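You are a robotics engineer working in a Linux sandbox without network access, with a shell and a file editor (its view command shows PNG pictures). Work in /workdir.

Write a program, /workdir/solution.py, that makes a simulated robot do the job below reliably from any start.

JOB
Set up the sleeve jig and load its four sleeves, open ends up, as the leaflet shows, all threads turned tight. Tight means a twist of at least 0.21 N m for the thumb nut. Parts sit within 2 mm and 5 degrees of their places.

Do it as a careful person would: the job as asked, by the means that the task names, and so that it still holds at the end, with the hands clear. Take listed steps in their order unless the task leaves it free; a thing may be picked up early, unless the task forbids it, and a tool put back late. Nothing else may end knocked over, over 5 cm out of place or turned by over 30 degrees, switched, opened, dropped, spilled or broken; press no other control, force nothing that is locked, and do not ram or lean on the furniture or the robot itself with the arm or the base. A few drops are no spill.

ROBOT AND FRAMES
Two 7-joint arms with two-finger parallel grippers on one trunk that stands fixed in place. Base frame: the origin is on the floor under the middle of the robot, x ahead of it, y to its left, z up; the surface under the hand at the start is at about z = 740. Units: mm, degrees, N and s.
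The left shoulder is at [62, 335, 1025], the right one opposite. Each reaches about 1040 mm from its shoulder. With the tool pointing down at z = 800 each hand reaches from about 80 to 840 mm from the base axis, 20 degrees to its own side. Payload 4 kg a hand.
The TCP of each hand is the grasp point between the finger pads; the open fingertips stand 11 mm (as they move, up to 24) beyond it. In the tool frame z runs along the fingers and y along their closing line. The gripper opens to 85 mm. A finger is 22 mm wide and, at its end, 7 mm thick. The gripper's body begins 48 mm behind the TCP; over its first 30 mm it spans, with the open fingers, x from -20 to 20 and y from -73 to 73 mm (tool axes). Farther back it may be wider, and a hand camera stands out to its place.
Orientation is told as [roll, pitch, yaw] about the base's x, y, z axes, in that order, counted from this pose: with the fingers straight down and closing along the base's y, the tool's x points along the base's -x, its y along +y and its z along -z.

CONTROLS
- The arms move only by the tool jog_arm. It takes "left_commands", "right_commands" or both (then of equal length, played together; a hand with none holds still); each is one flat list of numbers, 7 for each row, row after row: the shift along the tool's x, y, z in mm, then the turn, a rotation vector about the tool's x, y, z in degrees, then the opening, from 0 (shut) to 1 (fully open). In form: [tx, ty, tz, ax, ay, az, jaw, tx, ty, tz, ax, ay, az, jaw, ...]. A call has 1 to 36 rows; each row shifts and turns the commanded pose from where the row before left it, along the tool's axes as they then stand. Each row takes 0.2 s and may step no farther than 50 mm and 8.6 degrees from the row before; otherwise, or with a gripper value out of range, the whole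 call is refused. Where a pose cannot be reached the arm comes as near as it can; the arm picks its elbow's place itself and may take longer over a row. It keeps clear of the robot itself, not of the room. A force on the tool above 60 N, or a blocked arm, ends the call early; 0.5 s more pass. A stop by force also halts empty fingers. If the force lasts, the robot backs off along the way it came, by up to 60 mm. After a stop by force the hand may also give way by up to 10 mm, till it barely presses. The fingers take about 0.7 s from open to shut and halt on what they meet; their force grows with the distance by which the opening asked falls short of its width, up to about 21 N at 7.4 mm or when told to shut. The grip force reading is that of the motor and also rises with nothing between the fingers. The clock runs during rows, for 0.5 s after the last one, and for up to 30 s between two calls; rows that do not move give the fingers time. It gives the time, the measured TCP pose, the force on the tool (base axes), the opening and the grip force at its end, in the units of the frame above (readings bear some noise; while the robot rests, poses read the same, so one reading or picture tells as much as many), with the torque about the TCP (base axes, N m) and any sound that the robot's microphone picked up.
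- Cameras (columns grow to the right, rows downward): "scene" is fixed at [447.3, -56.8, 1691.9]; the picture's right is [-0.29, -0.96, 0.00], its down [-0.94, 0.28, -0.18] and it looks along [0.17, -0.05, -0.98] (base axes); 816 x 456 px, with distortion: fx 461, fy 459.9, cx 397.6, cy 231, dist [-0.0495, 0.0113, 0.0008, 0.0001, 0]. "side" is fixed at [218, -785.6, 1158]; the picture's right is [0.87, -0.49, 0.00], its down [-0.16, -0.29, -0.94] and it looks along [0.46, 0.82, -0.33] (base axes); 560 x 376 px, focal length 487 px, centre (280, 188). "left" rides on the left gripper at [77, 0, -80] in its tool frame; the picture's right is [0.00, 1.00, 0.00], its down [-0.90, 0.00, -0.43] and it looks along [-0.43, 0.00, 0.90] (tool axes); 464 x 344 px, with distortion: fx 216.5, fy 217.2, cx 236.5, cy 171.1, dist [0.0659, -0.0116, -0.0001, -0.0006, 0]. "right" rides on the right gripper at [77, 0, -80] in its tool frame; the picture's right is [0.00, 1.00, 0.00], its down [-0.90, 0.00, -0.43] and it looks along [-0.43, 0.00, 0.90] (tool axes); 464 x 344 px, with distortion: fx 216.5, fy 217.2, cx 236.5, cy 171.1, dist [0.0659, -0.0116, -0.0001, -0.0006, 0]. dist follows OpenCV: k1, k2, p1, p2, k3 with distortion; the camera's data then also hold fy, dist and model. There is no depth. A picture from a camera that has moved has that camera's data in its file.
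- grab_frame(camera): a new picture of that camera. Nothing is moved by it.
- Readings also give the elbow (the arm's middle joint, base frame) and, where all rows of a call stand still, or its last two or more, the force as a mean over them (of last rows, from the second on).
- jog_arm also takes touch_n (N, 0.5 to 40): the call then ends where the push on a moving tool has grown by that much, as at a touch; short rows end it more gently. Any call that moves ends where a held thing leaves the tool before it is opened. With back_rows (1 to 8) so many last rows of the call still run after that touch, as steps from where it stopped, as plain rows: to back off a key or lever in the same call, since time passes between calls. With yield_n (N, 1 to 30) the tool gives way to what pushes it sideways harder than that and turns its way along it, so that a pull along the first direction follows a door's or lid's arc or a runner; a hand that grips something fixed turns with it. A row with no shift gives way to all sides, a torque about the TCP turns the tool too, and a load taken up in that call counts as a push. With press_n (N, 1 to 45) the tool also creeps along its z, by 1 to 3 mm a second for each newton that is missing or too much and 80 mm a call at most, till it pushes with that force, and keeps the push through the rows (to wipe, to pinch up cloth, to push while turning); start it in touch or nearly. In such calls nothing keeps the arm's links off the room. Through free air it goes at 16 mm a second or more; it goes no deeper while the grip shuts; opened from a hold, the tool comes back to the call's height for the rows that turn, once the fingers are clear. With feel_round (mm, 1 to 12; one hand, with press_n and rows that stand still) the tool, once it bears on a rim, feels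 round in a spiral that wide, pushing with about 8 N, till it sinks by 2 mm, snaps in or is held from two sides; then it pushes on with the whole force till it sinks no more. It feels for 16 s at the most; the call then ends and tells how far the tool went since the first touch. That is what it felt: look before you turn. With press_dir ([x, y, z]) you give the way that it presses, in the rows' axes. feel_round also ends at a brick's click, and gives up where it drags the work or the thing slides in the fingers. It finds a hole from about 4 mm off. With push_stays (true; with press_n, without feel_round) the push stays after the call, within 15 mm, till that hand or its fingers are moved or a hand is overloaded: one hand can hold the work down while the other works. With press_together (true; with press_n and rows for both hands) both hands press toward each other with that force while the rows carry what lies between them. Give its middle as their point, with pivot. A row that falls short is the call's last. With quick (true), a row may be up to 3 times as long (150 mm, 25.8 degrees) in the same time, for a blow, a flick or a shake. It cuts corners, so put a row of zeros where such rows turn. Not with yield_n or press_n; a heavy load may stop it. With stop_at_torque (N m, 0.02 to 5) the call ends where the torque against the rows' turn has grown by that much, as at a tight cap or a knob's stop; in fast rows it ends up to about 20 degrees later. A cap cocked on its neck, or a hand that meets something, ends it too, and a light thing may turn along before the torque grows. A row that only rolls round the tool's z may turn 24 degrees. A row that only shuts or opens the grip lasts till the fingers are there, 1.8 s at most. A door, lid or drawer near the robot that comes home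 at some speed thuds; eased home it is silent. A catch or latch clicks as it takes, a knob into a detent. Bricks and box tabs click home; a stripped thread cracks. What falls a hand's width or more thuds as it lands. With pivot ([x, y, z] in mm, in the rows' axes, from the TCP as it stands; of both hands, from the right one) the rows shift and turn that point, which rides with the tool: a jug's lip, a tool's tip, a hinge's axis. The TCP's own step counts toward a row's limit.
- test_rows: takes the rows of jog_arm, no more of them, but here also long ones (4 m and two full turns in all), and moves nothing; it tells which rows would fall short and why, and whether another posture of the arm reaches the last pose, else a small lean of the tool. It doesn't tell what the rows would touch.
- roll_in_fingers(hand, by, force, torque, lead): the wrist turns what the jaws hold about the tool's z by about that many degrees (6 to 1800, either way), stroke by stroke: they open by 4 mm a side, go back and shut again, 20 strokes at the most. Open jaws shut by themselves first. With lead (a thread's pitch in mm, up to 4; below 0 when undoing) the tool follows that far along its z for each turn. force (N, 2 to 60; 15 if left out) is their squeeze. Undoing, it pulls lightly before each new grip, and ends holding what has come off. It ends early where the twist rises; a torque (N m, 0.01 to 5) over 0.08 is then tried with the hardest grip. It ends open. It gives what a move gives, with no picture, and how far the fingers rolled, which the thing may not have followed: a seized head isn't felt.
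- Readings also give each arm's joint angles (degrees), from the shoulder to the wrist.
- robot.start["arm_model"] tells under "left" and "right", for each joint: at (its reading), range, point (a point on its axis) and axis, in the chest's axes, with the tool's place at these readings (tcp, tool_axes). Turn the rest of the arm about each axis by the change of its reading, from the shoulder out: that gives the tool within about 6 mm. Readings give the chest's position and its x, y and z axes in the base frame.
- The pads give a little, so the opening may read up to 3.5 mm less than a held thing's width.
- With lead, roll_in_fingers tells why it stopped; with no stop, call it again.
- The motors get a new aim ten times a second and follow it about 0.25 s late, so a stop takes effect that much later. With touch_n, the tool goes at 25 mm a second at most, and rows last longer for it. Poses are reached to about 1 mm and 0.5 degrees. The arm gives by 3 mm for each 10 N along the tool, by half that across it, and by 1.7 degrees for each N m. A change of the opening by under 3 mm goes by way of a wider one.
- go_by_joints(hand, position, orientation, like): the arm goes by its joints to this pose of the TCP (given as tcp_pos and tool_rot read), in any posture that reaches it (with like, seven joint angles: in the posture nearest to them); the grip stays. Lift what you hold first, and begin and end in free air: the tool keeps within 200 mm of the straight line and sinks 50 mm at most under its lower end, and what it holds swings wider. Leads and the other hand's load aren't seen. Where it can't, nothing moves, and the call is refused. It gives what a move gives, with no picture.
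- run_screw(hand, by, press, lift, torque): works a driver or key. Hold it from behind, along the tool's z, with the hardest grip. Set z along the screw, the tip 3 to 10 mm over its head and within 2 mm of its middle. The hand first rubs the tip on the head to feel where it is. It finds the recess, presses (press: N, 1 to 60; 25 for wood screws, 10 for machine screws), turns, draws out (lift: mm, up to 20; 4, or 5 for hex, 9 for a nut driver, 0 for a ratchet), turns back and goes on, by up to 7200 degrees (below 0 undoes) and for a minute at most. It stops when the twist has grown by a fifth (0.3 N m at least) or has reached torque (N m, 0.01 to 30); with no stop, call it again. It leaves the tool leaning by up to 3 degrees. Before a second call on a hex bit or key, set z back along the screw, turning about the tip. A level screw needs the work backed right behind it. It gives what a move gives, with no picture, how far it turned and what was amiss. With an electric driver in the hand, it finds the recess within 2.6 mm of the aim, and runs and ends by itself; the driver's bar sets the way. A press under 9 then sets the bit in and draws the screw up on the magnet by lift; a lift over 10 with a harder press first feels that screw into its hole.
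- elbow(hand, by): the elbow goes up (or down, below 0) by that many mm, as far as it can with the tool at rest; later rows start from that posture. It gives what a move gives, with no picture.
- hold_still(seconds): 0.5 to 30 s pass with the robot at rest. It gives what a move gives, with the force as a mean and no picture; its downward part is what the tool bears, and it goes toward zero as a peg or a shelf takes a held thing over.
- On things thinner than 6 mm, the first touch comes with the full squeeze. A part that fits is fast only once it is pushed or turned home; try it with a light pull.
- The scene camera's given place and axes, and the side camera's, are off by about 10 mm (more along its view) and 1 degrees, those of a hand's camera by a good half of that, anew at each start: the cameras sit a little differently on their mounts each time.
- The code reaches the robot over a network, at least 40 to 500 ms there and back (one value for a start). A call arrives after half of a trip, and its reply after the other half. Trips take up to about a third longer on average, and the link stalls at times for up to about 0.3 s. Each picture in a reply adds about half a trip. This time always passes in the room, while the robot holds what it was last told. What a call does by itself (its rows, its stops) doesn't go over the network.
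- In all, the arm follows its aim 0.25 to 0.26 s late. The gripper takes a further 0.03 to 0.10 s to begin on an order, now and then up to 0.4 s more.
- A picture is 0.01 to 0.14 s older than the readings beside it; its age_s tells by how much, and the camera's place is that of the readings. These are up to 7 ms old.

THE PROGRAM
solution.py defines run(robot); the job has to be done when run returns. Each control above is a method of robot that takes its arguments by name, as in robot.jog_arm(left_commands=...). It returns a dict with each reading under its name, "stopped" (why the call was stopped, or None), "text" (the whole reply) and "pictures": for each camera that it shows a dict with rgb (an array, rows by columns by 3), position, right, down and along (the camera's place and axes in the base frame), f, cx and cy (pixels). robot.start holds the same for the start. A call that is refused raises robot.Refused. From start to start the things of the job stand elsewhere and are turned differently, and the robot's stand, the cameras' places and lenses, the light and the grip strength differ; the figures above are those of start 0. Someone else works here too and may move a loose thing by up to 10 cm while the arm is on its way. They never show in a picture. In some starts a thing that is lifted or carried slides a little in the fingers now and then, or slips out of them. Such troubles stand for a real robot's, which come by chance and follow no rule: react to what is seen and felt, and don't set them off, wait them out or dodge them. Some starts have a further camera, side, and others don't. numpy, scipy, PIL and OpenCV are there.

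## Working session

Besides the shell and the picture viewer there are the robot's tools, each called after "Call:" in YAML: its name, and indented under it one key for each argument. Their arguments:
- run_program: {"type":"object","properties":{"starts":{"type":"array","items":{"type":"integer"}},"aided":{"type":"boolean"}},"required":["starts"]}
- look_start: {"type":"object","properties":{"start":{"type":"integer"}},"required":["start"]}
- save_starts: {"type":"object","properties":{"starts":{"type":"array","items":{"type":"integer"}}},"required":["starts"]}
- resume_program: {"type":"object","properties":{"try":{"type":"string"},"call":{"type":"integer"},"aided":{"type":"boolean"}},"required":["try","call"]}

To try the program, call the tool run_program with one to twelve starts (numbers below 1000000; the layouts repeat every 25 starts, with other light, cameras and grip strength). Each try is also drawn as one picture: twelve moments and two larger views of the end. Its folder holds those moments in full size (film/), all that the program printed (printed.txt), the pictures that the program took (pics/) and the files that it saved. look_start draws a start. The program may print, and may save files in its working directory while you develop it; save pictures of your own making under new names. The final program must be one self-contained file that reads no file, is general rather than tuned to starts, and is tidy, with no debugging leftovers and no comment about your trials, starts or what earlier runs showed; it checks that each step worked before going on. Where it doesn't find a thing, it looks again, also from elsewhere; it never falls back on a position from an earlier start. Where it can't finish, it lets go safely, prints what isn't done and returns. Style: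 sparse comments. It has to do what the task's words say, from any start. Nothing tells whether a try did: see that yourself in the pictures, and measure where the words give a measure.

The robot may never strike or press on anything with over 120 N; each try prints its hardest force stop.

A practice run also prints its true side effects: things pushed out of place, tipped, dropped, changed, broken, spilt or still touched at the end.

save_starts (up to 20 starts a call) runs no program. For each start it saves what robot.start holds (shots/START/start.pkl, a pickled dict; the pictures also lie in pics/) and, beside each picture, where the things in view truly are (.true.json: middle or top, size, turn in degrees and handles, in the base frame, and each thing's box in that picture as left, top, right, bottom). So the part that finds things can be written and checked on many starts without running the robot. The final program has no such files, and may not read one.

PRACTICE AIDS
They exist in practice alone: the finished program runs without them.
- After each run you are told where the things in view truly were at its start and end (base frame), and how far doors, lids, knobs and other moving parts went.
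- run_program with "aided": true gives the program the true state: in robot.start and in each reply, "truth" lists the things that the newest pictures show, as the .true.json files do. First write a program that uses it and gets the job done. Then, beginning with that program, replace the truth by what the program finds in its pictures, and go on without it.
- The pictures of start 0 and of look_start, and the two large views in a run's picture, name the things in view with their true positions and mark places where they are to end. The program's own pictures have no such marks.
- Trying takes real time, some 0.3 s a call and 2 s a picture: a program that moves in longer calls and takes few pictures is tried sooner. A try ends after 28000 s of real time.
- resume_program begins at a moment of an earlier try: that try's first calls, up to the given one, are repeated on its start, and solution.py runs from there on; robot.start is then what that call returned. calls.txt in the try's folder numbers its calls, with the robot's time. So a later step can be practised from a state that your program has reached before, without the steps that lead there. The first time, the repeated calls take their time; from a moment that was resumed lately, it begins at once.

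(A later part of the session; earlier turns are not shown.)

```bash
cd /workdir/dev; cat p3_hand.py
```

```text
class Hand:
    """One arm, its gripper and its camera."""

    def __init__(self, robot, name):
        self.robot, self.name = robot, name
        self.side = 1 if name == "left" else -1
        start = robot.start
        self.shoulder = start["chest position"] + np.array(start["arm_model"][name]["point"][1]) @ start["chest axes"]
        self.rest = Pose([330, 430 * self.side, 1000], tool_rot(90 * self.side))
        self.mount = np.zeros(6)
        self.jaw = 85.0
        self.load = self.lost = None
        self.parked = self.fell_short = False
        self.read(start)
        self.lose_aim()
        camera = start["pictures"][name]
        self.eye, self.gaze = self.pose.local(camera["position"]), np.array(camera["along"]) @ self.pose.rot
        self.glare = max(0.0, View(camera, self.mount, self.pose, self.opening).exposure - 180) / 20

    def lose_aim(self):
        self.aim, self.doubt = self.pose, 4.0

    def read(self, reply):
        def get(key):
            return reply[f"{self.name}_{key}"]
        rot = Rotation.from_euler("xyz", get("tool_rot"), degrees=True).as_matrix() @ TOOL_DOWN
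        self.pose = Pose(get("tcp_pos"), rot)
        self.opening = get("opening")
        self.joints = np.array(get("joint angles"))
        self.force = np.array(reply.get(f"{self.name}_mean force", get("wrist_force")))
        self.torque = np.array(get("ft_torque"))
        return reply

    def call(self, control, **arguments):
        try:
            return self.read(getattr(self.robot, control)(**arguments))
        except self.robot.Refused as refusal:
            raise Setback(f"the {self.name} hand refused: {refusal}")

    @property
    def handicap(self):
        """What speaks against using this hand next: it is drawn back, or its camera is overexposed."""
        return self.parked + self.glare

    @property
    def cramped(self):
        """Whether the arm has wound itself toward the ends of its joints, or its wrist has flipped over."""
        return self.fell_short or np.abs(self.joints[0:5:2]).max() > 125 or self.joints[5] < -25

    def to_wrist(self, pose):
        return pose.pos - WRIST_TO_TCP * pose.axis - self.shoulder

    def outward(self, point):
        return unit(flat(point - self.shoulder))

    def winding(self, pose):
        """How far the last joint is turned from the stop at which the camera faces the shoulder."""
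        return (self.side * (yaw_and_lean(pose.rot)[0] - bearing(self.to_wrist(pose))) + 15) % 360 - 15

    def reaches(self, pose):
        """Whether the arm gets there with its elbow up, its wrist bent downward and clear of the other hand's resting place."""
        wrist = self.to_wrist(pose)
        distance, hinge = norm(wrist), cross(Z, unit(flat(wrist)))
        if not 250 < distance < REACH or norm(flat(self.shoulder + wrist - self.rest.pos * [1, -1, 1])) < 190:
            return False
        dip = np.arccos((distance ** 2 + FOREARM ** 2 - UPPER_ARM ** 2) / (2 * distance * FOREARM))
        forearm = turn(np.degrees(dip) * hinge) @ unit(wrist)
        margin = 40 * abs(pose.axis @ hinge)
        return (pose.axis @ cross(hinge, forearm) > 0.05 and angle(pose.axis, forearm) < 111
                and 8 + margin < self.winding(pose) < 315 - margin)

    def within_reach(self, pose):
        """The pose, shifted if it is too far from the shoulder or too near it."""
        wrist = self.to_wrist(pose)
        near, far = np.sqrt(np.maximum(np.square([270, REACH - 1]) - wrist[2] ** 2, 0))
        return pose + (np.clip(norm(flat(wrist)), near, far) * unit(flat(wrist)) - flat(wrist))

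    def facing(self, point, winding, lean=0.0):
        """A tool orientation over the point, leaning away from the shoulder."""
        out = self.outward(point)
        return tool_rot(bearing(out) + self.side * winding, lean * cross(out, Z))

    def peering(self, point, direction, distance):
        """The pose in which the camera looks at the point from that direction."""
        away = unit(flat(direction))
        rot = tool_rot(bearing(-away), (angle(direction, Z) - angle(self.gaze, Z)) * cross(Z, away))
        return Pose(point + distance * direction - rot @ self.eye, rot)

    def path(self, start, goal, wound, step):
        yaw0, lean0 = yaw_and_lean(start.rot)
        yaw1, lean1 = yaw_and_lean(goal.rot)
        spin = (yaw1 - yaw0 + 180) % 360 - 180
        if abs(spin) > 20:
            needed = self.side * (self.winding(goal) - wound) + bearing(self.to_wrist(goal)) - bearing(self.to_wrist(start))
            spin += 360 * round((needed - spin) / 360)
        count = int(np.ceil(max(norm(goal.pos - start.pos) / step, (abs(spin) + norm(lean1 - lean0)) / 8.0, 1e-3)))
        speed = np.ones(count) if count < 3 else np.r_[0.35, 0.7, np.ones(count - 2), 0.7, 0.35]
        return [Pose(start.pos + s * (goal.pos - start.pos), tool_rot(yaw0 + s * spin, lean0 + s * (lean1 - lean0)))
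                for s in np.cumsum(speed) / speed.sum()]

    def play(self, poses, **options):
        """Sends the poses as rows. Returns True if a touch, or the torque asked for, ended them."""
        for first in range(0, len(poses), 36):
            batch = poses[first:first + 36]
            reply = self.call("jog_arm", **self.rows(batch), **options)
            stopped = reply["stopped"] or ""
            short = any("out of reach" in key for key in reply)
            self.fell_short |= short
            if "on the row's line" in stopped:
                way = unit(batch[-1].pos - self.aim.pos)
                self.aim = Pose(self.aim.pos + way * (way @ (self.pose.pos - self.aim.pos)), batch[-1].rot)
                self.doubt += 0.3
            elif stopped or short:
                self.lose_aim()
            else:
                self.aim = batch[-1]
            if self.load and ("left the tool" in stopped or self.opening < 3):
                self.lost, self.load = self.load, None
                raise Setback(f"the {self.lost.kind.name} slipped out of the fingers")
            if "asked" in stopped:
                return True
            if stopped or short:
                raise Setback(f"the {self.name} hand was stopped: {stopped or 'out of reach'}")
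        return False

    def course(self, goals, step):
        poses, start = [], self.aim
        wound = self.winding(start)
        wound += 360 * round((165 - self.joints[6] - wound) / 360)
        for goal in goals:
            poses += self.path(start, goal, wound, step)
            start, wound = goal, self.winding(goal)
        return poses

    def rows(self, poses):
        moves = [a.inverse() @ b for a, b in zip([self.aim] + poses, poses)]
        rows = [float(v) for move in moves for v in (*move.pos, *turn_of(move.rot), min(self.jaw / 85.0, 1.0))]
        return {f"{self.name}_commands": rows}

    def move(self, *goals, step=None):
        """Goes through the poses in free air and comes to rest at the last."""
        self.doubt += 0.02 + (0.003 * norm(goals[-1].pos - self.aim.pos)) ** 2
        self.play(self.course(goals, step or (25 if self.load else 42)) + [goals[-1]] * 2)
        gain = self.doubt / (self.doubt + 0.4)
        self.aim = self.aim.nudged(gain * np.r_[self.pose.pos - self.aim.pos, turn_of(self.pose.rot @ self.aim.rot.T)])
        self.doubt *= 1 - gain

    def untangle(self, goal):
        """Goes by the joints to an upright pose, in the arm's easy posture."""
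        self.call("go_by_joints", hand=self.name, position=goal.pos.tolist(), orientation=[0, 0, float(yaw_and_lean(goal.rot)[0])],
                  like=EASY_POSTURE)
        self.fell_short = False
        self.lose_aim()

    def settle(self, goal, tolerance=0.55):
        """Works off what the joints' friction leaves of the way to a pose near by."""
        for gain in (1.0, 0.7, 0.7, 0.5):
            shift, twist = goal.pos - self.pose.pos, turn_of(goal.rot @ self.pose.rot.T)
            if norm(shift * [1, 1, 0.5]) < tolerance and norm(twist) < 0.45:
                return
            target = self.aim.nudged(gain * np.r_[shift, twist])
            self.play(self.course([target], 10) + [target])

    def feel(self, goal, force, step=5.0):
        """Goes slowly to the pose. Returns True if a touch ended that."""
        return self.play(self.course([goal], step) + [goal], touch_n=force)

    def press(self, poses, force, **options):
        """Goes through the poses while pushing downward, then eases off."""
        down = [float(v) for v in -Z @ self.pose.rot]
        self.call("jog_arm", **self.rows(poses), press_n=force, press_dir=down, **options)
        self.lose_aim()

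    def feel_for_hole(self, width):
        self.press([self.aim] * 2, 10, feel_round=width)

    def wiggle(self, degrees):
        swings = degrees * np.sin(np.linspace(0, 2 * np.pi, 25))
        self.press([self.aim.nudged(np.r_[0, 0, 0, 0, 0, yaw]) for yaw in swings], 5)

    def screw(self, lead, torque):
        """Turns a nut down for as long as one call allows, and unwinds the wrist."""
        self.load = None
        self.call("roll_in_fingers", hand=self.name, by=1800, lead=lead, torque=torque)
        self.jaw = self.opening
        self.lose_aim()
        unwind = self.side * (self.joints[6] - np.clip(self.joints[6], -70, 70))
        self.move(self.aim.nudged(np.r_[0, 0, 0, 0, 0, unwind]))

    def resists(self, torque):
        """Whether the gripped thing withstands this clockwise twist."""
        return self.play([self.aim.turned(degrees * Z) for degrees in range(2, 40, 2)], stop_at_torque=torque)

    def open(self, width):
        self.jaw, self.load = width, None
        self.play([self.aim])

    def shut(self):
        self.jaw = 0.0
        self.play([self.aim])

    def look(self):
        picture = self.robot.grab_frame(camera=self.name)["pictures"][self.name]
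        return View({**picture, "position": self.pose(self.eye)}, self.mount, self.pose, self.opening)

    def measure_load(self, rise):
        """Looks at the load before and after a move, so that no edge behind it misleads. Returns the second view."""
        first = self.look()
        self.move(self.aim + rise * Z)
        views = [first, self.look()]
        self.load.pose = fit_held(views, self.load)
        return views[1]
```

```bash
cd /workdir/dev; cat p5_job.py
```

```text
class Workplace:
    """What is known of the bench, and how the hands move and look about on it."""

    def __init__(self, robot):
        self.hands = self.right, self.left = Hand(robot, "right"), Hand(robot, "left")
        self.jig = self.holder = self.leaflet = self.chart = None
        self.fixed, self.loose = [], []
        self.upset = False
        self.steps = [[Slot(NESTS[colour], y, POCKET_FLOOR, 0, 0, 38) for y, colour, _ in STATIONS],
                      [Slot(BRIDGE, 0, POST_SHOULDER, STUD_TOP, 0, 28)],
                      [Slot(NUT, y, BRIDGE_TOP, STUD_TOP, BRIDGE_TOP, 4) for y in POSTS],
                      [Slot(SLEEVES[metal], y, NEST_FLOOR, BRIDGE_TOP, BRIDGE_TOP, 50) for y, _, metal in STATIONS]]
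        self.slots = sum(self.steps, [])

    @property
    def bench(self):
        return self.jig.pos[2] + BENCH

    def things(self):
        return self.loose + [slot.thing for slot in self.slots if slot.thing]

    def solids(self, but=None):
        return self.fixed + [thing for thing in self.things() if thing is not but]

    def missing(self, kind):
        return sum(slot.kind is kind for slot in self.slots) > sum(thing.kind is kind for thing in self.things())

    def route(self, hand, goal):
        """The lowest way to the goal that keeps the hand and its load clear of everything."""
        start, solids = hand.aim, self.solids()
        if not solids:
            return [goal]
        cloud = hand_cloud(round(max(hand.jaw, hand.opening)))
        if hand.load:
            cloud = np.vstack([cloud, hand.load.pose(hand.load.kind.surface)])

        def room(pose):
            return gaps(pose(cloud), solids, 20.0).min()
        ends = [(pose.pos, room(pose)) for pose in (start, goal)]

        def shortfall(pose):
            return min([11.0 if hand.load else 16.0] + [gap - 1.5 + 0.1 * norm(pose.pos - end) for end, gap in ends]) - room(pose)
        best = (np.inf, None)
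        for back, rise, swerve in itertools.product((0, 90), (0, 15, 35, 55, 90, 140), (0, -85, 85) if hand.load else (0,)):
            first, last = (pose + (max(start.pos[2], goal.pos[2]) + rise - pose.pos[2]) * Z + -back * X for pose in (start, goal))
            via = [start, *map(hand.within_reach, (first, last + swerve * X, last)), goal]
            goals = [pose for before, pose in zip(via, via[1:-1]) if min(norm(pose.pos - p.pos) for p in (before, goal)) > 3]
            for goals in [[goal]] * (best[1] is None) + [goals + [goal]]:
                worst = -np.inf
                for pose in hand.course(goals, 16):
                    worst = max(worst, shortfall(pose)) if worst < best[0] else worst
                best = min(best, (worst, goals), key=lambda option: option[0])
                if best[0] <= 0:
                    return goals
        if best[0] > 9:
            raise Setback("there is no clear way for the hand")
        return best[1]

    def park(self, hand):
        rest = hand.rest
        if not hand.parked and not hand.cramped:
            with reported():
                hand.move(*self.route(hand, rest))
        if hand.cramped:
            straight_wrist = tool_rot(yaw_and_lean(hand.aim.rot)[0], 35 * cross(hand.outward(rest.pos), Z))
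            with reported():
                hand.move(*self.route(hand, hand.within_reach(Pose(rest.pos, straight_wrist))))
            if hand.pose.pos[2] > rest.pos[2] - 60:
                with reported():
                    hand.untangle(rest)
        hand.parked = norm(hand.pose.pos - rest.pos) < 60
        if not hand.parked:
            raise Setback(f"the {hand.name} hand could not be drawn back")

    def travel(self, hand, goal):
        self.park(self.left if hand is self.right else self.right)
        if hand.cramped and not hand.load:
            self.park(hand)
        hand.parked = False
        hand.move(*self.route(hand, goal))

    def look_from(self, hand, pose):
        self.travel(hand, hand.within_reach(pose))
        return hand.look()

    def look_down(self, hand, place, yaw=90):
        hand.jaw = 85.0
        return self.look_from(hand, Pose(place, tool_rot(hand.side * yaw)))

    def stances(self, hand, point, directions):
        """(direction, tool pose) for those directions from which the camera gets a clear, close look at the point."""
        solids = [solid for solid in self.solids() if solid.distance(point) > 0]
        for direction in directions:
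            for distance in (135, 170, 210, 260):
                tool = hand.peering(point, direction, distance)
                if hand.reaches(tool) and gaps(tool(hand_cloud(85)), self.solids(), 20.0).min() > 14:
                    if not hidden(point + 12 * direction, tool(hand.eye), solids):
                        yield direction, tool
                    break

    def look_round(self, point, count):
        """Close views of the point from sides that are well apart, with the hand that took them."""
        directions = [turn(yaw * Z) @ turn(slope * Y) @ Z for slope in (48, 26) for yaw in range(0, 360, 30)]
        options = {hand: list(self.stances(hand, point, directions)) for hand in self.hands}
        hand = max(self.hands, key=lambda hand: (min(len(options[hand]), count), len(options[hand]) - 5 * hand.handicap))
        chosen = options[hand][:1]
        while len(chosen) < min(count, len(options[hand])):
            chosen.append(max(options[hand], key=lambda option: min(angle(option[0], other) for other, _ in chosen)))
        hand.jaw = 85.0
        tools = sorted((tool for _, tool in chosen), key=hand.winding, reverse=hand.winding(hand.aim) > 160)
        return hand, [self.look_from(hand, tool) for tool in tools]

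    def find_jig(self):
        """Gets the jig's rough pose; returns the hand that saw it and its view."""
        places = ((560, -60, 1020), (560, -280, 1020), (520, 120, 1020), (420, -100, 1060), (640, -200, 1040))
        for hand, place in itertools.product(self.hands, places):
            view = self.look_down(hand, place)
            self.jig = spot_jig(view, SURFACE - BENCH)
            if self.jig:
                self.lay_out(self.jig @ Pose(HOLDER), None)
                return hand, view
        raise Setback("the jig was not found")

    def lay_out(self, holder, leaflet_edge):
        """Sets up the fixed obstacles. Where no leaflet has been seen, the room behind the stations counts as taken."""
        behind = self.jig @ Pose([170, 0, BENCH])
        self.holder, self.leaflet = holder, leaflet_solid(leaflet_edge or behind)
        self.fixed = fixtures(self.jig, holder) + [self.leaflet, leaflet_solid(behind @ Pose(-570 * Y))]

    def calibrate(self, hand, views, jig_known):
        """Adds views of the jig from several sides, and works out the camera's mount and, if need be, the jig's pose."""
        stances = ((200, 10), (110, 24), (20, 0), (20, 24)) if hand is self.right else ((200, 20), (110, 28), (25, 20))
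        views.append(self.look_down(hand, self.jig([-20, 195 + 25 * hand.side, 215])))
        for extra, needed in ((stances, 0.62), (((150, 20), (60, 22), (240, 15)), 0.3)):
            for winding, lean in extra:
                rot = hand.facing(self.jig.pos, winding, lean)
                views.append(self.look_from(hand, Pose(self.jig.pos - 125 * rot[:, 2], rot)))
            hand.mount, jig, agreement = calibrate(views, self.jig, jig_known)
            _dbg('calibrated', hand.name, hand.mount, jig.pos, bearing(jig.rot[:, 0]), agreement)
            for view in views:
                view.remount(hand.mount)
            if agreement > needed:
                self.jig = jig
                return views
        raise Setback(f"the {hand.name} camera could not be calibrated on the jig")

    def get_bearings(self):
        finder, first_view = self.find_jig()
        views = []
        for hand in sorted(self.hands, key=lambda hand: hand.glare):
            views += self.calibrate(hand, [first_view] if hand is finder else [], jig_known=bool(views))
        holder, holder_view = self.find_holder()
        views.append(holder_view)
        self.lay_out(holder, self.find_leaflet(views))
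        self.read_holder(holder_view, untouched=True)
        self.take_stock(views)

    def find_holder(self):
        """The sleeve holder's pose, and the view that shows it best."""
        fits = []
        for yaw in (90, 20, 160):
            view = self.look_down(self.right, self.jig(HOLDER) + 140 * Z, yaw)
            fits.append((*fit_holder([view], self.jig), view))
            holder, support, view = max(fits, key=lambda fit: fit[1])
            _dbg('holder', self.jig.local(holder.pos), support)
            if support > 0.6:
                break
        if support < 0.2:
            raise Setback("the sleeve holder was not found")
        return holder, view

    def find_leaflet(self, views):
        """Charts the bench, adding views until they show the leaflet's lower edge. Returns that edge, if they do."""
        for hand, y in ((self.right, -120), (self.left, 120), (None, 0)):
            self.chart = Chart(views, self.jig.pos, self.bench + 3)
            edge = spot_leaflet(self.chart, self.jig)
            _dbg('leaflet', edge and self.jig.local(edge.pos))
            if edge or not hand:
                return edge
            views.append(self.look_down(hand, self.jig([20, y, 230])))

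    def read_holder(self, view, untouched=False):
        for hole in HOLDER_HOLES:
            pose = self.holder @ Pose(hole + (HOLE_FLOOR + 32.5) * Z)
            kind = SLEEVES["copper" if filled([view], SLEEVES["copper"], pose) > 0.25 else "aluminium"]
            support = fit_near([view], kind, pose, 1)[1]
            _dbg('hole', kind.name, support, filled([view], SLEEVES["copper"], pose))
            needed = 0.1 if untouched else 0.38 if kind.colour == "aluminium" else 0.25
            if support > needed and self.is_new(pose.pos, kind):
                self.loose.append(Thing(kind, pose))

    def is_new(self, place, kind):
        return self.missing(kind) and all(thing.distance(place) > 6 for thing in self.things() if thing.kind is kind)

    def look_alikes(self, kind):
        """The hulls of known things that have about this part's colour."""
        alike = {"brass": ("brass", "copper"), "copper": ("copper", "brass", "red"), "aluminium": ("aluminium", "grey")}
        known = [thing for thing in self.things() if thing.kind.colour in alike.get(kind.colour, (kind.colour,))]
        return [solid.corners(2.5) for solid in known + (self.fixed[2:] if kind.colour == "aluminium" else [])]

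    def suspects(self, view, kind):
        """Places at which the view shows an unaccounted patch of this part's colour."""
        for place, ground in sightings(view.without(self.look_alikes(kind)), kind, self.fixed):
            mat = max(view.share("bench", place + ring(radius, 0, 24)[:, :3]) for radius in (25, 45, 70))
            if ground not in (self.leaflet, self.fixed[2], self.fixed[-1]) and (mat > 0.3 or self.fixed[1].distance(place) < 110):
                yield place

    def notice(self, views):
        """Forgets loose things whose places show bare bench, and adds missing ones that stand on it."""
        for view, thing in itertools.product(views, self.loose):
            if thing.kind.width > 10 and view.share("bench", thing.pose(0.6 * thing.kind.surface)) > 0.75 and thing in self.loose:
                _dbg('gone', thing.kind.name, thing.pose.pos)
                self.loose.remove(thing)
        kinds = [kind for kind in (*NESTS.values(), NUT) if self.missing(kind) and not self.upset]
        found = [(*fit_standing(view, kind, place, self.bench), kind, view.camera.pos) for view in views for kind in kinds
                 for place in self.suspects(view, kind)]
        for score, pose, kind, eye in sorted(found, key=lambda fit: -fit[0]):
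            if score > 0.33 and self.is_new(pose.pos, kind) and not hidden(pose(kind.height / 2 * Z), eye, self.solids()):
                _dbg('noticed', kind.name, pose.pos, score)
                self.loose.append(Thing(kind, pose))

    def take_stock(self, views):
        self.notice(views)
        if self.missing(BRIDGE) and len(views) > 1:
            for score, pose in spot_bridge(views, self.jig, self.leaflet, self.solids(), self.upset and len(views) < 6):
                _dbg('bridge', pose.pos, turn_of(pose.rot), score, _truth(BRIDGE, pose))
                if score > 0.4:
                    return self.book(Thing(BRIDGE, pose))

    def book(self, thing):
        """Notes a part as loose, unless it is the bridge or a nut that sits on the studs."""
        tolerance = [5, 5, 12] if thing.kind is NUT else 2.5
        for slot in self.slots:
            if slot.kind is thing.kind and slot.kind in (NUT, BRIDGE) and not slot.thing:
                if norm((self.jig.local(thing.pose.pos) - slot.seat.pos) / tolerance) < 1:
                    slot.thing = thing
                    return
        self.loose.append(thing)

    def inspect(self, kind, place):
        """Finds out from all round how a part rests near this place, and which is its open end."""
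        def clear(view, point):
            others = [thing for thing in self.things() if thing.kind.width == kind.width]
            return view.past(self.solids(), point).without(thing.corners(1.5) for thing in others)
        hand, views = self.look_round(place, 3)
        cleared = [clear(view, place) for view in views]
        score, pose = fit_round(cleared, kind, place, self.solids(), self.look_alikes(kind))
        if score < 0.18 and kind.colour == "aluminium" and len(views) > 1:
            score, pose = fit_by_edges(cleared, kind, place, self.solids())
        _dbg('inspected', kind.name, place, pose.pos, pose.axis, score, _truth(kind, pose))
        if score < 0.18:
            return
        if kind is not NUT:
            views = [clear(view, pose.pos) for view in views]
            for end in (pose, pose.turned(180 * X)):
                if end.axis[2] > -0.4 and abs(open_end_lead(views, kind, pose)) < 1.6:
                    face = end(kind.height / 2 * Z)
                    toward = [unit(turn(yaw * Z) @ end.axis + rise * Z) for rise in (0.55, 0.9) for yaw in (0, 25, -25)]
                    tools = [tool for _, tool in self.stances(hand, face, toward)]
                    for tool in sorted(tools, key=lambda tool: round(norm(tool(hand.eye) - face)))[:1]:
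                        views.append(clear(self.look_from(hand, tool), face))
            if open_end_lead(views, kind, pose) < 0:
                pose = pose.turned(180 * X)
        _dbg('rests', pose.pos, pose.axis, _truth(kind, pose))
        self.book(Thing(kind, pose))

    def search_for(self, kind, hint):
        """Looks over the bench, beginning at the hint, until no part of this kind is missing."""
        lookouts = [(self.right, -20, 120, 90), (self.right, -20, -110, 90), (self.right, -120, -380, 60), (self.right, 30, -60, 180),
                    (self.right, -150, -60, 20), (self.right, 60, 60, 10), (self.right, 40, -280, 0), (self.left, -20, 200, 90),
< truncated lines 273-389 >
...ick(self, slot):
        for _ in range(3):
            hand, thing, tool, span, opening = self.plan_grip(slot)
            hand.jaw, before, self.hint = opening, thing.pose, thing.pose.pos
            self.failed_grips.append(tool)
            self.examine(thing, self.look_from(hand, tool + -self.APPROACH * tool.axis))
            self.failed_grips.pop()
            tool = thing.pose @ before.inverse() @ tool
            if norm(thing.pose.pos - before.pos) < 6 and crowding(tool(hand_cloud(opening)), self.solids(thing)) < np.inf:
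                break
        else:
            raise Setback(f"the {slot.kind.name} keeps changing its place")
        self.failed_grips.append(tool)
        hand.move(tool + -32 * tool.axis)
        self.loose.remove(thing)
        if not hand.feel(tool, 5):
            hand.settle(tool, 0.9)
        elif norm(hand.pose.pos - tool.pos) > 3:
            raise Setback(f"the fingers met something beside the {slot.kind.name}")
        hand.shut()
        if not (6 < hand.opening < 35 if slot.kind is BRIDGE else -3.5 < hand.opening - span < 3):
            raise Setback(f"the fingers missed the {slot.kind.name}")
        self.failed_grips.pop()
        hand.load = held(thing, hand.pose, hand.opening)
        hand.move(hand.aim + 40 * Z, step=12)
        return hand

    def roomiest(self, hand, tools, but=None):
        cloud = hand_cloud(round(hand.opening + 9))
        costs = [crowding(tool(cloud), self.solids(but)) + 0.05 * abs(hand.winding(tool) - hand.winding(hand.aim))
                 + 0.5 * lean_of(tool) + 0.1 * max(0, norm(hand.to_wrist(tool)) - 650) for tool in tools]
        return tools[np.argmin(costs)] if min(costs, default=np.inf) < np.inf else None

    def let_go(self, hand):
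        hand.open(min(hand.opening + 9, 85))
        hand.move(hand.aim + 55 * unit(Z - hand.aim.axis), step=20)

    def clearings(self, kind):
        """Places on bare bench, the best for setting this part down first."""
        places = self.jig(grid(np.arange(-220, 61, 28), np.arange(-280, 400, 28), [BENCH]))
        area = (grid(steps(30, 10), steps(160, 20), [0]) if kind is BRIDGE
                else np.vstack([ring(radius, 0, 12)[:, :3] for radius in (12, 32, 52)]))
        room = [min(gaps(place + area + 5 * Z, self.solids()[1:], 45.0)) if self.chart.is_bare(place + area) else -np.inf
                for place in places]
        costs = 0.12 * norm(places - [500, 0, self.bench]) - room
        return [places[i] for i in np.argsort(costs) if room[i] > -20]

    def set_aside(self, hand, slot):
        """Puts the held part on the bench, as nearly upright as this hold allows."""
        load, kind = hand.load, hand.load.kind
        hand.measure_load(15)
        tilt = best_rest(load, -6.0)

        def erectable(pose):
            thing = Thing(kind, pose)
            return self.cheapest_grip(slot, [(cost, thing, tool, span) for tool, span, cost in grasps(thing, (36, 42, 48))], 330)
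        for place in self.clearings(kind)[:40]:
            spots = [resting(kind, place, tilt, yaw) for yaw in range(0, 360, 180 if kind is BRIDGE else 20 if tilt == 90 else 360)]
            tools = [(tool, self.bench + 1 - headroom(tool, hand.opening))
                     for spot in spots if tilt != 90 or erectable(spot) for tool in seatings(spot, load)]
            tool = self.roomiest(hand, [tool + max(lift, 0) * Z for tool, lift in tools if lift < 7.5 and hand.reaches(tool)])
            if tool:
                _dbg('set aside', tilt, place, *yaw_and_lean(tool.rot))
                self.travel(hand, tool + 22 * Z)
                hand.feel(tool + -4 * Z, 2.5, 3)
                pose = tool @ load.pose
                self.let_go(hand)
                self.loose.append(Thing(kind, resting(kind, place, 0) if kind is BRIDGE else pose + (self.bench - lowest(kind, pose)) * Z))
                return
        raise Setback(f"there is no room to set the {kind.name} down")

    def dislodge(self, thing):
        """Sets the shut fingertips on a part that cannot be gripped and draws it into the open."""
        body, cloud = thing.pose(thing.kind.surface), hand_cloud(0)
        middle = body[norm(body - thing.pose.pos) < 45]
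        walls = [solid for solid in self.solids(thing) if solid.top > body[:, 2].min() + 4]
        top, best = flat(thing.pose.pos) + middle[:, 2].max() * Z, (np.inf, None)
        tightest = min(gaps(body, walls, 25.0).min(), 0) - 1
        for way in map(heading, range(0, 360, 20)) if tightest > -6 else ():
            free = itertools.takewhile(lambda step: gaps(body + step * way, walls, 25.0).min() > tightest, range(0, 45, 3))
            room, reach = max((gaps(middle + step * way, walls, 25.0).min(), step) for step in free)
            pull = (reach + 4) * way
            for hand, yaw, lean, offset in itertools.product(self.hands, range(0, 360, 45), (0, 25), (-3, 3, 9)):
                rot = tool_rot(bearing(way) + yaw, lean * cross(Z, way))
                tool = gripping(top + offset * way, rot[:, 1], rot[:, 2], 0, top[2])
                cost = lean + 2 * abs(offset + 3) + 12 * hand.handicap + 0.5 * reach - 8 * room
                if reach and cost < best[0] and hand.reaches(tool) and hand.reaches(tool + pull):
                    cost += crowding(np.vstack([tool(cloud) + step for step in (20 * Z, 0, pull / 2, pull)]), self.solids(thing))
                    best = min(best, (cost, (hand, tool, pull)), key=lambda option: option[0])
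        if best[1] is None:
            raise Setback(f"the {thing.kind.name} cannot be drawn into the open")
        hand, tool, pull = best[1]
        _dbg('dislodge', hand.name, tool.pos, *yaw_and_lean(tool.rot), pull, best[0])
        hand.shut()
        self.travel(hand, tool + 25 * Z)
        hand.feel(tool + -3 * Z, 2, 3)
        hand.move(hand.aim + -1.2 * Z)
        hand.feel(hand.aim + pull, 14)
        hand.move(hand.aim + 40 * Z, step=20)

    def sight(self, hand, slot):
        """Measures the held part and its seat on the way down; returns the tool pose that joins them."""
        _dbg_before = hand.load.pose
        view = hand.measure_load(-20)
        covers = [thing.corners(1) for thing in [Thing(slot.kind, hand.pose @ hand.load.pose)] + self.things()
                  if thing.pose.pos[2] > self.jig.pos[2] + 10]
        jig, agreement = refine([view.without(covers)], jig_outline, self.jig, [0.7, 0.7, 0.1, 0, 0, 0.1])
        seat = (jig if agreement > 0.4 else self.jig) @ slot.seat
        _dbg('held', slot.kind.name, hand.load.pose.pos - _dbg_before.pos, turn_of(hand.load.pose.rot @ _dbg_before.rot.T),
             _truth(slot.kind, hand.pose @ hand.load.pose), 'jig', jig.pos - self.jig.pos, bearing(jig.rot[:, 0]), agreement)
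        tool = nearest_seating(seat, hand.load, hand.aim)
        blocked = crowding(tool(hand_cloud(round(hand.opening))) + 2 * Z, self.solids()) == np.inf
        if blocked or not self.suits(slot, hand.load, tool, 1.12):
            raise Setback(f"the {slot.kind.name} has slid too far in the fingers")
        return tool

    def push_down(self, hand, slot, tool):
        """Lowers the part until it bears; True if it has then gone most of the way in."""
        gap, slack = np.inf, slot.depth + 1 if slot.kind is NUT else 2.0
        for force in (5, 9, 12, 12):
            hand.feel(hand.aim + (tool.pos[2] - 5 - hand.aim.pos[2]) * Z, force, 3)
            before, gap = gap, hand.pose.pos[2] - tool.pos[2]
            _dbg('gap', gap, hand.force)
            if gap < slack or gap > before - 0.5:
                break
        return gap < max(slack, slot.depth / 3)

    def seat(self, hand, slot, tool):
        self.travel(hand, tool + (slot.depth + 34) * Z)
        for attempt in range(3):
            tool = self.sight(hand, slot)
            above = tool + (slot.depth + 3) * Z
            hand.move(above)
            hand.settle(above)
            if self.push_down(hand, slot, tool):
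                return
            if slot.kind is BRIDGE or attempt:
                hand.wiggle(1.0 + 0.4 * attempt) if slot.kind is BRIDGE else hand.feel_for_hole(4)
                if self.push_down(hand, slot, tool):
                    return
            hand.move(hand.aim + (above.pos[2] + 31 - hand.aim.pos[2]) * Z, step=8)
        raise Setback(f"the {slot} does not go in")

    def holds_square(self, hand):
        """Whether the fingers hold a nut on its stud so that they can follow it all the way down."""
        return 6 < lowest_fingertip(hand.pose, hand.opening) - self.jig.pos[2] - BRIDGE_TOP < 12 and lean_of(hand.pose) < 2.5

    def take_hold_on_stud(self, slot):
        """Grips a thumb nut that already sits on its stud."""
        load = Thing(NUT, Pose([0, 0, tip_length(NUT.width) + 0.5], TOOL_DOWN))
        for hand in sorted(self.hands, key=lambda hand: hand.handicap):
            tool = self.roomiest(hand, self.ways_in(hand, slot, load), slot.thing)
            if tool:
                hand.jaw = NUT.width + 16
                self.travel(hand, tool + 30 * Z)
                hand.feel(tool, 5)
                hand.settle(tool)
                return hand
        raise Setback(f"the {slot} is out of reach")

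    def tighten(self, hand, slot):
        for _ in range(6):
            hand.screw(self.THREAD_LEAD, 0.32)
            hand.shut()
            if abs(hand.opening - NUT.width) > 4:
                self.lose_track(slot)
                raise Setback("the thumb nut has left its stud")
            if hand.resists(0.26):
                _dbg('tight', hand.pose.pos, hand.torque * 100)
                return
        self.lose_track(slot)
        raise Setback("the thumb nut does not get tight")

    def judge(self, hand, slot, views):
        """Whether the views show the part in its seat, and how open its upper end looks."""
        kind, seat, rim = slot.kind, self.jig @ slot.seat, self.jig.pos[2] + slot.rim - 1
        top = seat((kind.height / 2 - 3) * Z)
        views = [view.past(self.solids(slot.thing), top) for view in views] if kind is not BRIDGE else views
        _, pose = search(views, kind.outline, [seat], grid([0], [0], np.arange(-9, 25)), rim)
        play = 1.2 if kind in SLEEVES.values() else 0.4
        pose, support = refine(views, kind.outline, pose, [play, play, 3, play, play, 0.1], floor=rim)
        shown = pose(0.8 * kind.surface)
        colour = max(view.share(kind.colour, shown[shown[:, 2] > rim + 2]) for view in views)
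        opening = openness(views, kind, pose) if kind not in (BRIDGE, NUT) else 1.0
        _dbg('seated?', slot, pose.pos - seat.pos, support, colour, 'open', opening, _truth(kind, pose))
        return support > 0.3 and colour > 0.3 and norm(pose.pos - seat.pos) < (5 if kind in SLEEVES.values() else 2.5), opening

    def lose_track(self, slot):
        slot.thing, self.hint, self.upset = None, self.jig(slot.seat.pos), True

    def confirm(self, hand, slot):
        """Books the slot as done if the part is seen in it, from here or else from round about."""
        seat = self.jig @ slot.seat
        slot.thing = Thing(slot.kind, seat)
        seated, opening = self.judge(hand, slot, [hand.look()])
        if not seated or opening < 0.4:
            hand, views = self.look_round(seat(slot.kind.height / 2 * Z), 3)
            seated, opening = self.judge(hand, slot, views) if views else (seated, opening)
        if not seated:
            self.lose_track(slot)
            raise Setback(f"the {slot.kind.name} is not seated")
        if opening < 0:
            slot.thing = None
            self.loose.append(Thing(slot.kind, seat.turned(180 * X)))
            raise Setback(f"the {slot.kind.name} is upside down")
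        slot.done = True

    def fill(self, slot):
        """One go at a slot: it is filled, or a part for it is put down better placed."""
        if not slot.thing and self.missing(slot.kind):
            self.search_for(slot.kind, self.hint)
        if slot.thing:
            hand = self.take_hold_on_stud(slot) if slot.kind is NUT else min(self.hands, key=lambda hand: hand.handicap)
        else:
            if not any(thing.kind is slot.kind for thing in self.loose):
                raise Setback(f"no {slot.kind.name} was found")
            hand = self.pick(slot)
            tool = self.roomiest(hand, self.ways_in(hand, slot, hand.load))
            if tool is None:
                return self.set_aside(hand, slot)
            self.seat(hand, slot, tool)
            slot.thing = Thing(slot.kind, self.jig @ slot.seat)
            if slot.kind is NUT and not self.holds_square(hand):
                self.let_go(hand)
                hand = self.take_hold_on_stud(slot)
        if slot.kind is NUT:
            self.tighten(hand, slot)
        if hand.jaw == 0:
            self.let_go(hand)
        self.confirm(hand, slot)

    def recover(self, slot):
        """Leaves both hands empty and in free air."""
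        for hand in self.hands:
            if hand.load:
                with reported():
                    hand.move(hand.aim + 20 * Z, step=10)
                    self.set_aside(hand, slot)
            if hand.load:
                with reported():
                    hand.feel(hand.aim + (self.bench - hand.aim.pos[2]) * Z, 3)
                hand.lost, hand.load = hand.load or hand.lost, None
            if hand.lost:
                self.hint, self.upset, hand.lost = (self.hint + hand.pose.pos) / 2, True, None
                if slot.kind is not NUT and norm(flat(hand.pose.pos - self.jig(slot.seat.pos))) < 30:
                    slot.thing = Thing(slot.kind, self.jig @ slot.seat)
            if hand.pose.pos[2] < self.bench + 140:
                with reported():
                    hand.open(hand.jaw or min(hand.opening + 8, 85))
                    hand.move(hand.within_reach(hand.aim + 50 * unit(Z - hand.aim.axis)), step=20)

    def work_on(self, step):
        """Fills the slots of one step of the leaflet, coming back to those that did not work."""
        for _, slot, _ in itertools.product(range(self.ROUNDS), step, range(self.ATTEMPTS)):
            try:
                if not slot.done:
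                    _dbg('-----', slot)
                    self.fill(slot)
            except Setback as setback:
                print(f"{slot}: {setback}")
                self.recover(slot)
        if not all(slot.done for slot in step):
            raise Setback("This step could not be finished.")

    def finish(self):
        for hand in self.hands:
            with reported():
                self.park(hand)
        undone = [str(slot) for slot in self.slots if not slot.done]
        print("Not done: " + "; ".join(undone) if undone else "The jig is set up and loaded.")


def run(robot):
    job = Job(robot)
    with reported():
        job.get_bearings()
        for step in job.steps:
            job.work_on(step)
    job.finish()
```

```bash
cd /workdir/dev; sed -n 268,392p p5_job.py
```

```text
    def search_for(self, kind, hint):
        """Looks over the bench, beginning at the hint, until no part of this kind is missing."""
        lookouts = [(self.right, -20, 120, 90), (self.right, -20, -110, 90), (self.right, -120, -380, 60), (self.right, 30, -60, 180),
                    (self.right, -150, -60, 20), (self.right, 60, 60, 10), (self.right, 40, -280, 0), (self.left, -20, 200, 90),
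                    (self.left, 30, 200, 170), (self.left, -150, 200, 20), (self.left, -20, 0, 90), (self.left, 60, 300, 10)]
        if hint is not None:
            x, y, _ = self.jig.local(hint)
            hand = min(self.hands, key=lambda hand: hand.handicap)
            lookouts[:0] = [(hand, min(x, 60), y, 90), (hand, min(x, 60), y, 200)]
        if kind in SLEEVES.values():
            self.read_holder(self.look_down(self.right, self.holder.pos + 140 * Z))
        views, tried = [], []
        for hand, x, y, yaw in lookouts:
            if not self.missing(kind):
                return
            views.append(self.look_down(hand, self.jig([x, y, 190]), yaw))
            self.take_stock(views)
            places = list(self.suspects(views[-1], kind))[:2] if kind is not BRIDGE else []
            if kind.colour == "aluminium" and len(views) in (2, 7):
                places += [self.holder.pos + 25 * Z] if len(views) == 2 else list(self.jig(grid([0], [-100, 0, 100], [20])))
            for place in places:
                if self.missing(kind) and all(norm(place - other) > 25 for other in tried):
                    tried.append(place)
                    self.inspect(kind, place)

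    def examine(self, thing, view):
        """Corrects a loose thing's pose from a close view."""
        kind = thing.kind
        needed = 0.15 if kind in SLEEVES.values() else 0.3
        clear = view.past(self.solids(thing), thing.pose.pos)
        ground = put_down([thing.pose.pos], self.solids(thing))[0, 2]
        if kind is BRIDGE:
            poses = [thing.pose.nudged(np.r_[0, 0, 0, 0, 0, yaw]) for yaw in steps(6, 1.5)]
            across = unit(cross(thing.pose.rot[:, 1], Z))
            _, pose = search([view], kind.outline, poses, grid(steps(15, 1.5), steps(108, 3)) @ [across, thing.pose.rot[:, 1]])
            pose, support = refine([view], kind.outline, pose, [3, 3, 0.7, 1, 1, 2], pose.rot)
        elif abs(thing.pose.axis[2]) > 0.99 and ground > lowest(kind, thing.pose) + 8:
            pose, support = refine([view], kind.outline, thing.pose, [0.5, 0.5, 0.2, 0.7, 0.7, 0], floor=ground)
            needed = 0.15
        else:
            pose, support = fit_near([clear], kind, thing.pose, 9)
        _dbg('examined', kind.name, pose.pos, pose.axis, support, filled([clear], kind, pose), _truth(kind, pose))
        if support < needed or filled([clear], kind, pose) < 0.2:
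            self.loose.remove(thing)
            raise Setback(f"the {kind.name} is not as it was seen")
        thing.pose = pose
        self.notice([view])


class Job(Workplace):
    APPROACH = 65.0
    THREAD_LEAD = 1.25
    ROUNDS, ATTEMPTS = 3, 5

    def __init__(self, robot):
        super().__init__(robot)
        self.hint, self.failed_grips, self.awkward = None, [], []

    def suits(self, slot, load, tool, leeway=1.0):
        """Whether a part that is held like this can be seated by this tool pose."""
        askew = (slot.kind is NUT and abs(load.pose.pos[0]) > 2.2) or (slot.kind is BRIDGE and abs(load.pose.axis[1]) > 0.12)
        return not askew and lean_of(tool) < leeway * slot.max_lean and lowest_fingertip(tool, 0) > self.jig.pos[2] + slot.rim - 1

    def ways_in(self, hand, slot, load):
        """The tool poses in which the hand can seat its load."""
        return [tool for tool in seatings(self.jig @ slot.seat, load) if self.suits(slot, load, tool)
                and hand.reaches(tool + slot.depth * Z) and hand.reaches(tool + (slot.depth + 34) * Z)]

    def detour(self, hand, slot, load):
        """The cost of the setting down and gripping anew that this hold would call for."""
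        if self.ways_in(hand, slot, load):
            return 0
        return 150 if slot.kind is BRIDGE else 150 + 2.4 * best_rest(load, -6.0) + 0.3 * best_rest(load, 0.0)

    def cheapest_grip(self, slot, options, limit=np.inf):
        """Of the (cost, thing, tool pose, width) options, the best within the limit: (hand, thing, tool pose, width, opening)."""
        best, detours = (limit, None), {}
        for (cost, thing, tool, span), hand in itertools.product(sorted(options, key=lambda option: option[0]), self.hands):
            if cost > best[0]:
                break
            if not hand.reaches(tool):
                continue
            load = held(thing, tool, span)
            key = (hand.name, *np.round(load.pose.axis, 2), *np.round(load.pose.pos))
            if key not in detours:
                detours[key] = self.detour(hand, slot, load)
            cost += detours[key] + 12 * hand.handicap + 0.04 * abs(hand.winding(tool) - hand.winding(hand.aim))
            cost += 0.01 * norm(tool.pos - hand.aim.pos) + sum(
                80 * (norm(tool.pos - other.pos) < 15 and norm(turn_of(tool.rot @ other.rot.T)) < 25) for other in self.failed_grips)
            for spare, extra in ((18, 0), (11, 12), (6, 30)):
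                if cost + extra < best[0]:
                    opening = round(span + spare)
                    sweep = np.vstack([tool(hand_cloud(opening) - back * Z) for back in (0, 22, 44, self.APPROACH)])
                    total = cost + extra + crowding(sweep, self.solids(thing))
                    best = min(best, (total, (hand, thing, tool, span, opening)), key=lambda option: option[0])
        _dbg('cost', best[0]) if limit == np.inf else None
        return best[1]

    def plan_grip(self, slot):
        options = []
        for thing in self.loose:
            if thing.kind is slot.kind:
                in_the_way = thing.kind in NESTS.values() and self.fixed[1].distance(flat(thing.pose.pos) + self.bench * Z) < 0.1
                urgency = 600 * in_the_way + 0.3 * self.jig.local(thing.pose.pos)[1]
                options += [(cost - urgency, thing, tool, span) for tool, span, cost in grasps(thing)]
        grip = self.cheapest_grip(slot, options)
        thing = grip[1] if grip else next(thing for thing in self.loose if thing.kind is slot.kind)
        misses = [tool for tool in self.failed_grips if thing.distance(tool.pos) < 35]
        if grip is None or len(misses) > 2:
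            self.hint, self.upset = thing.pose.pos, True
            self.failed_grips = [tool for tool in self.failed_grips if tool not in misses]
            if misses or any(norm(thing.pose.pos - place) < 8 for place in self.awkward):
                with reported():
                    self.dislodge(thing)
            self.loose.remove(thing)
            self.awkward.append(thing.pose.pos)
            raise Setback(f"the {slot.kind.name} could not be gripped where it was")
        _dbg('grip plan', grip[0].name, grip[2].pos, *yaw_and_lean(grip[2].rot), grip[3:], 'slant', angle(held(*grip[1:4]).pose.axis, -Z))
        return grip

    def pick(self, slot):
        for _ in range(3):
            hand, thing, tool, span, opening = self.plan_grip(slot)
            hand.jaw, before, self.hint = opening, thing.pose, thing.pose.pos
```

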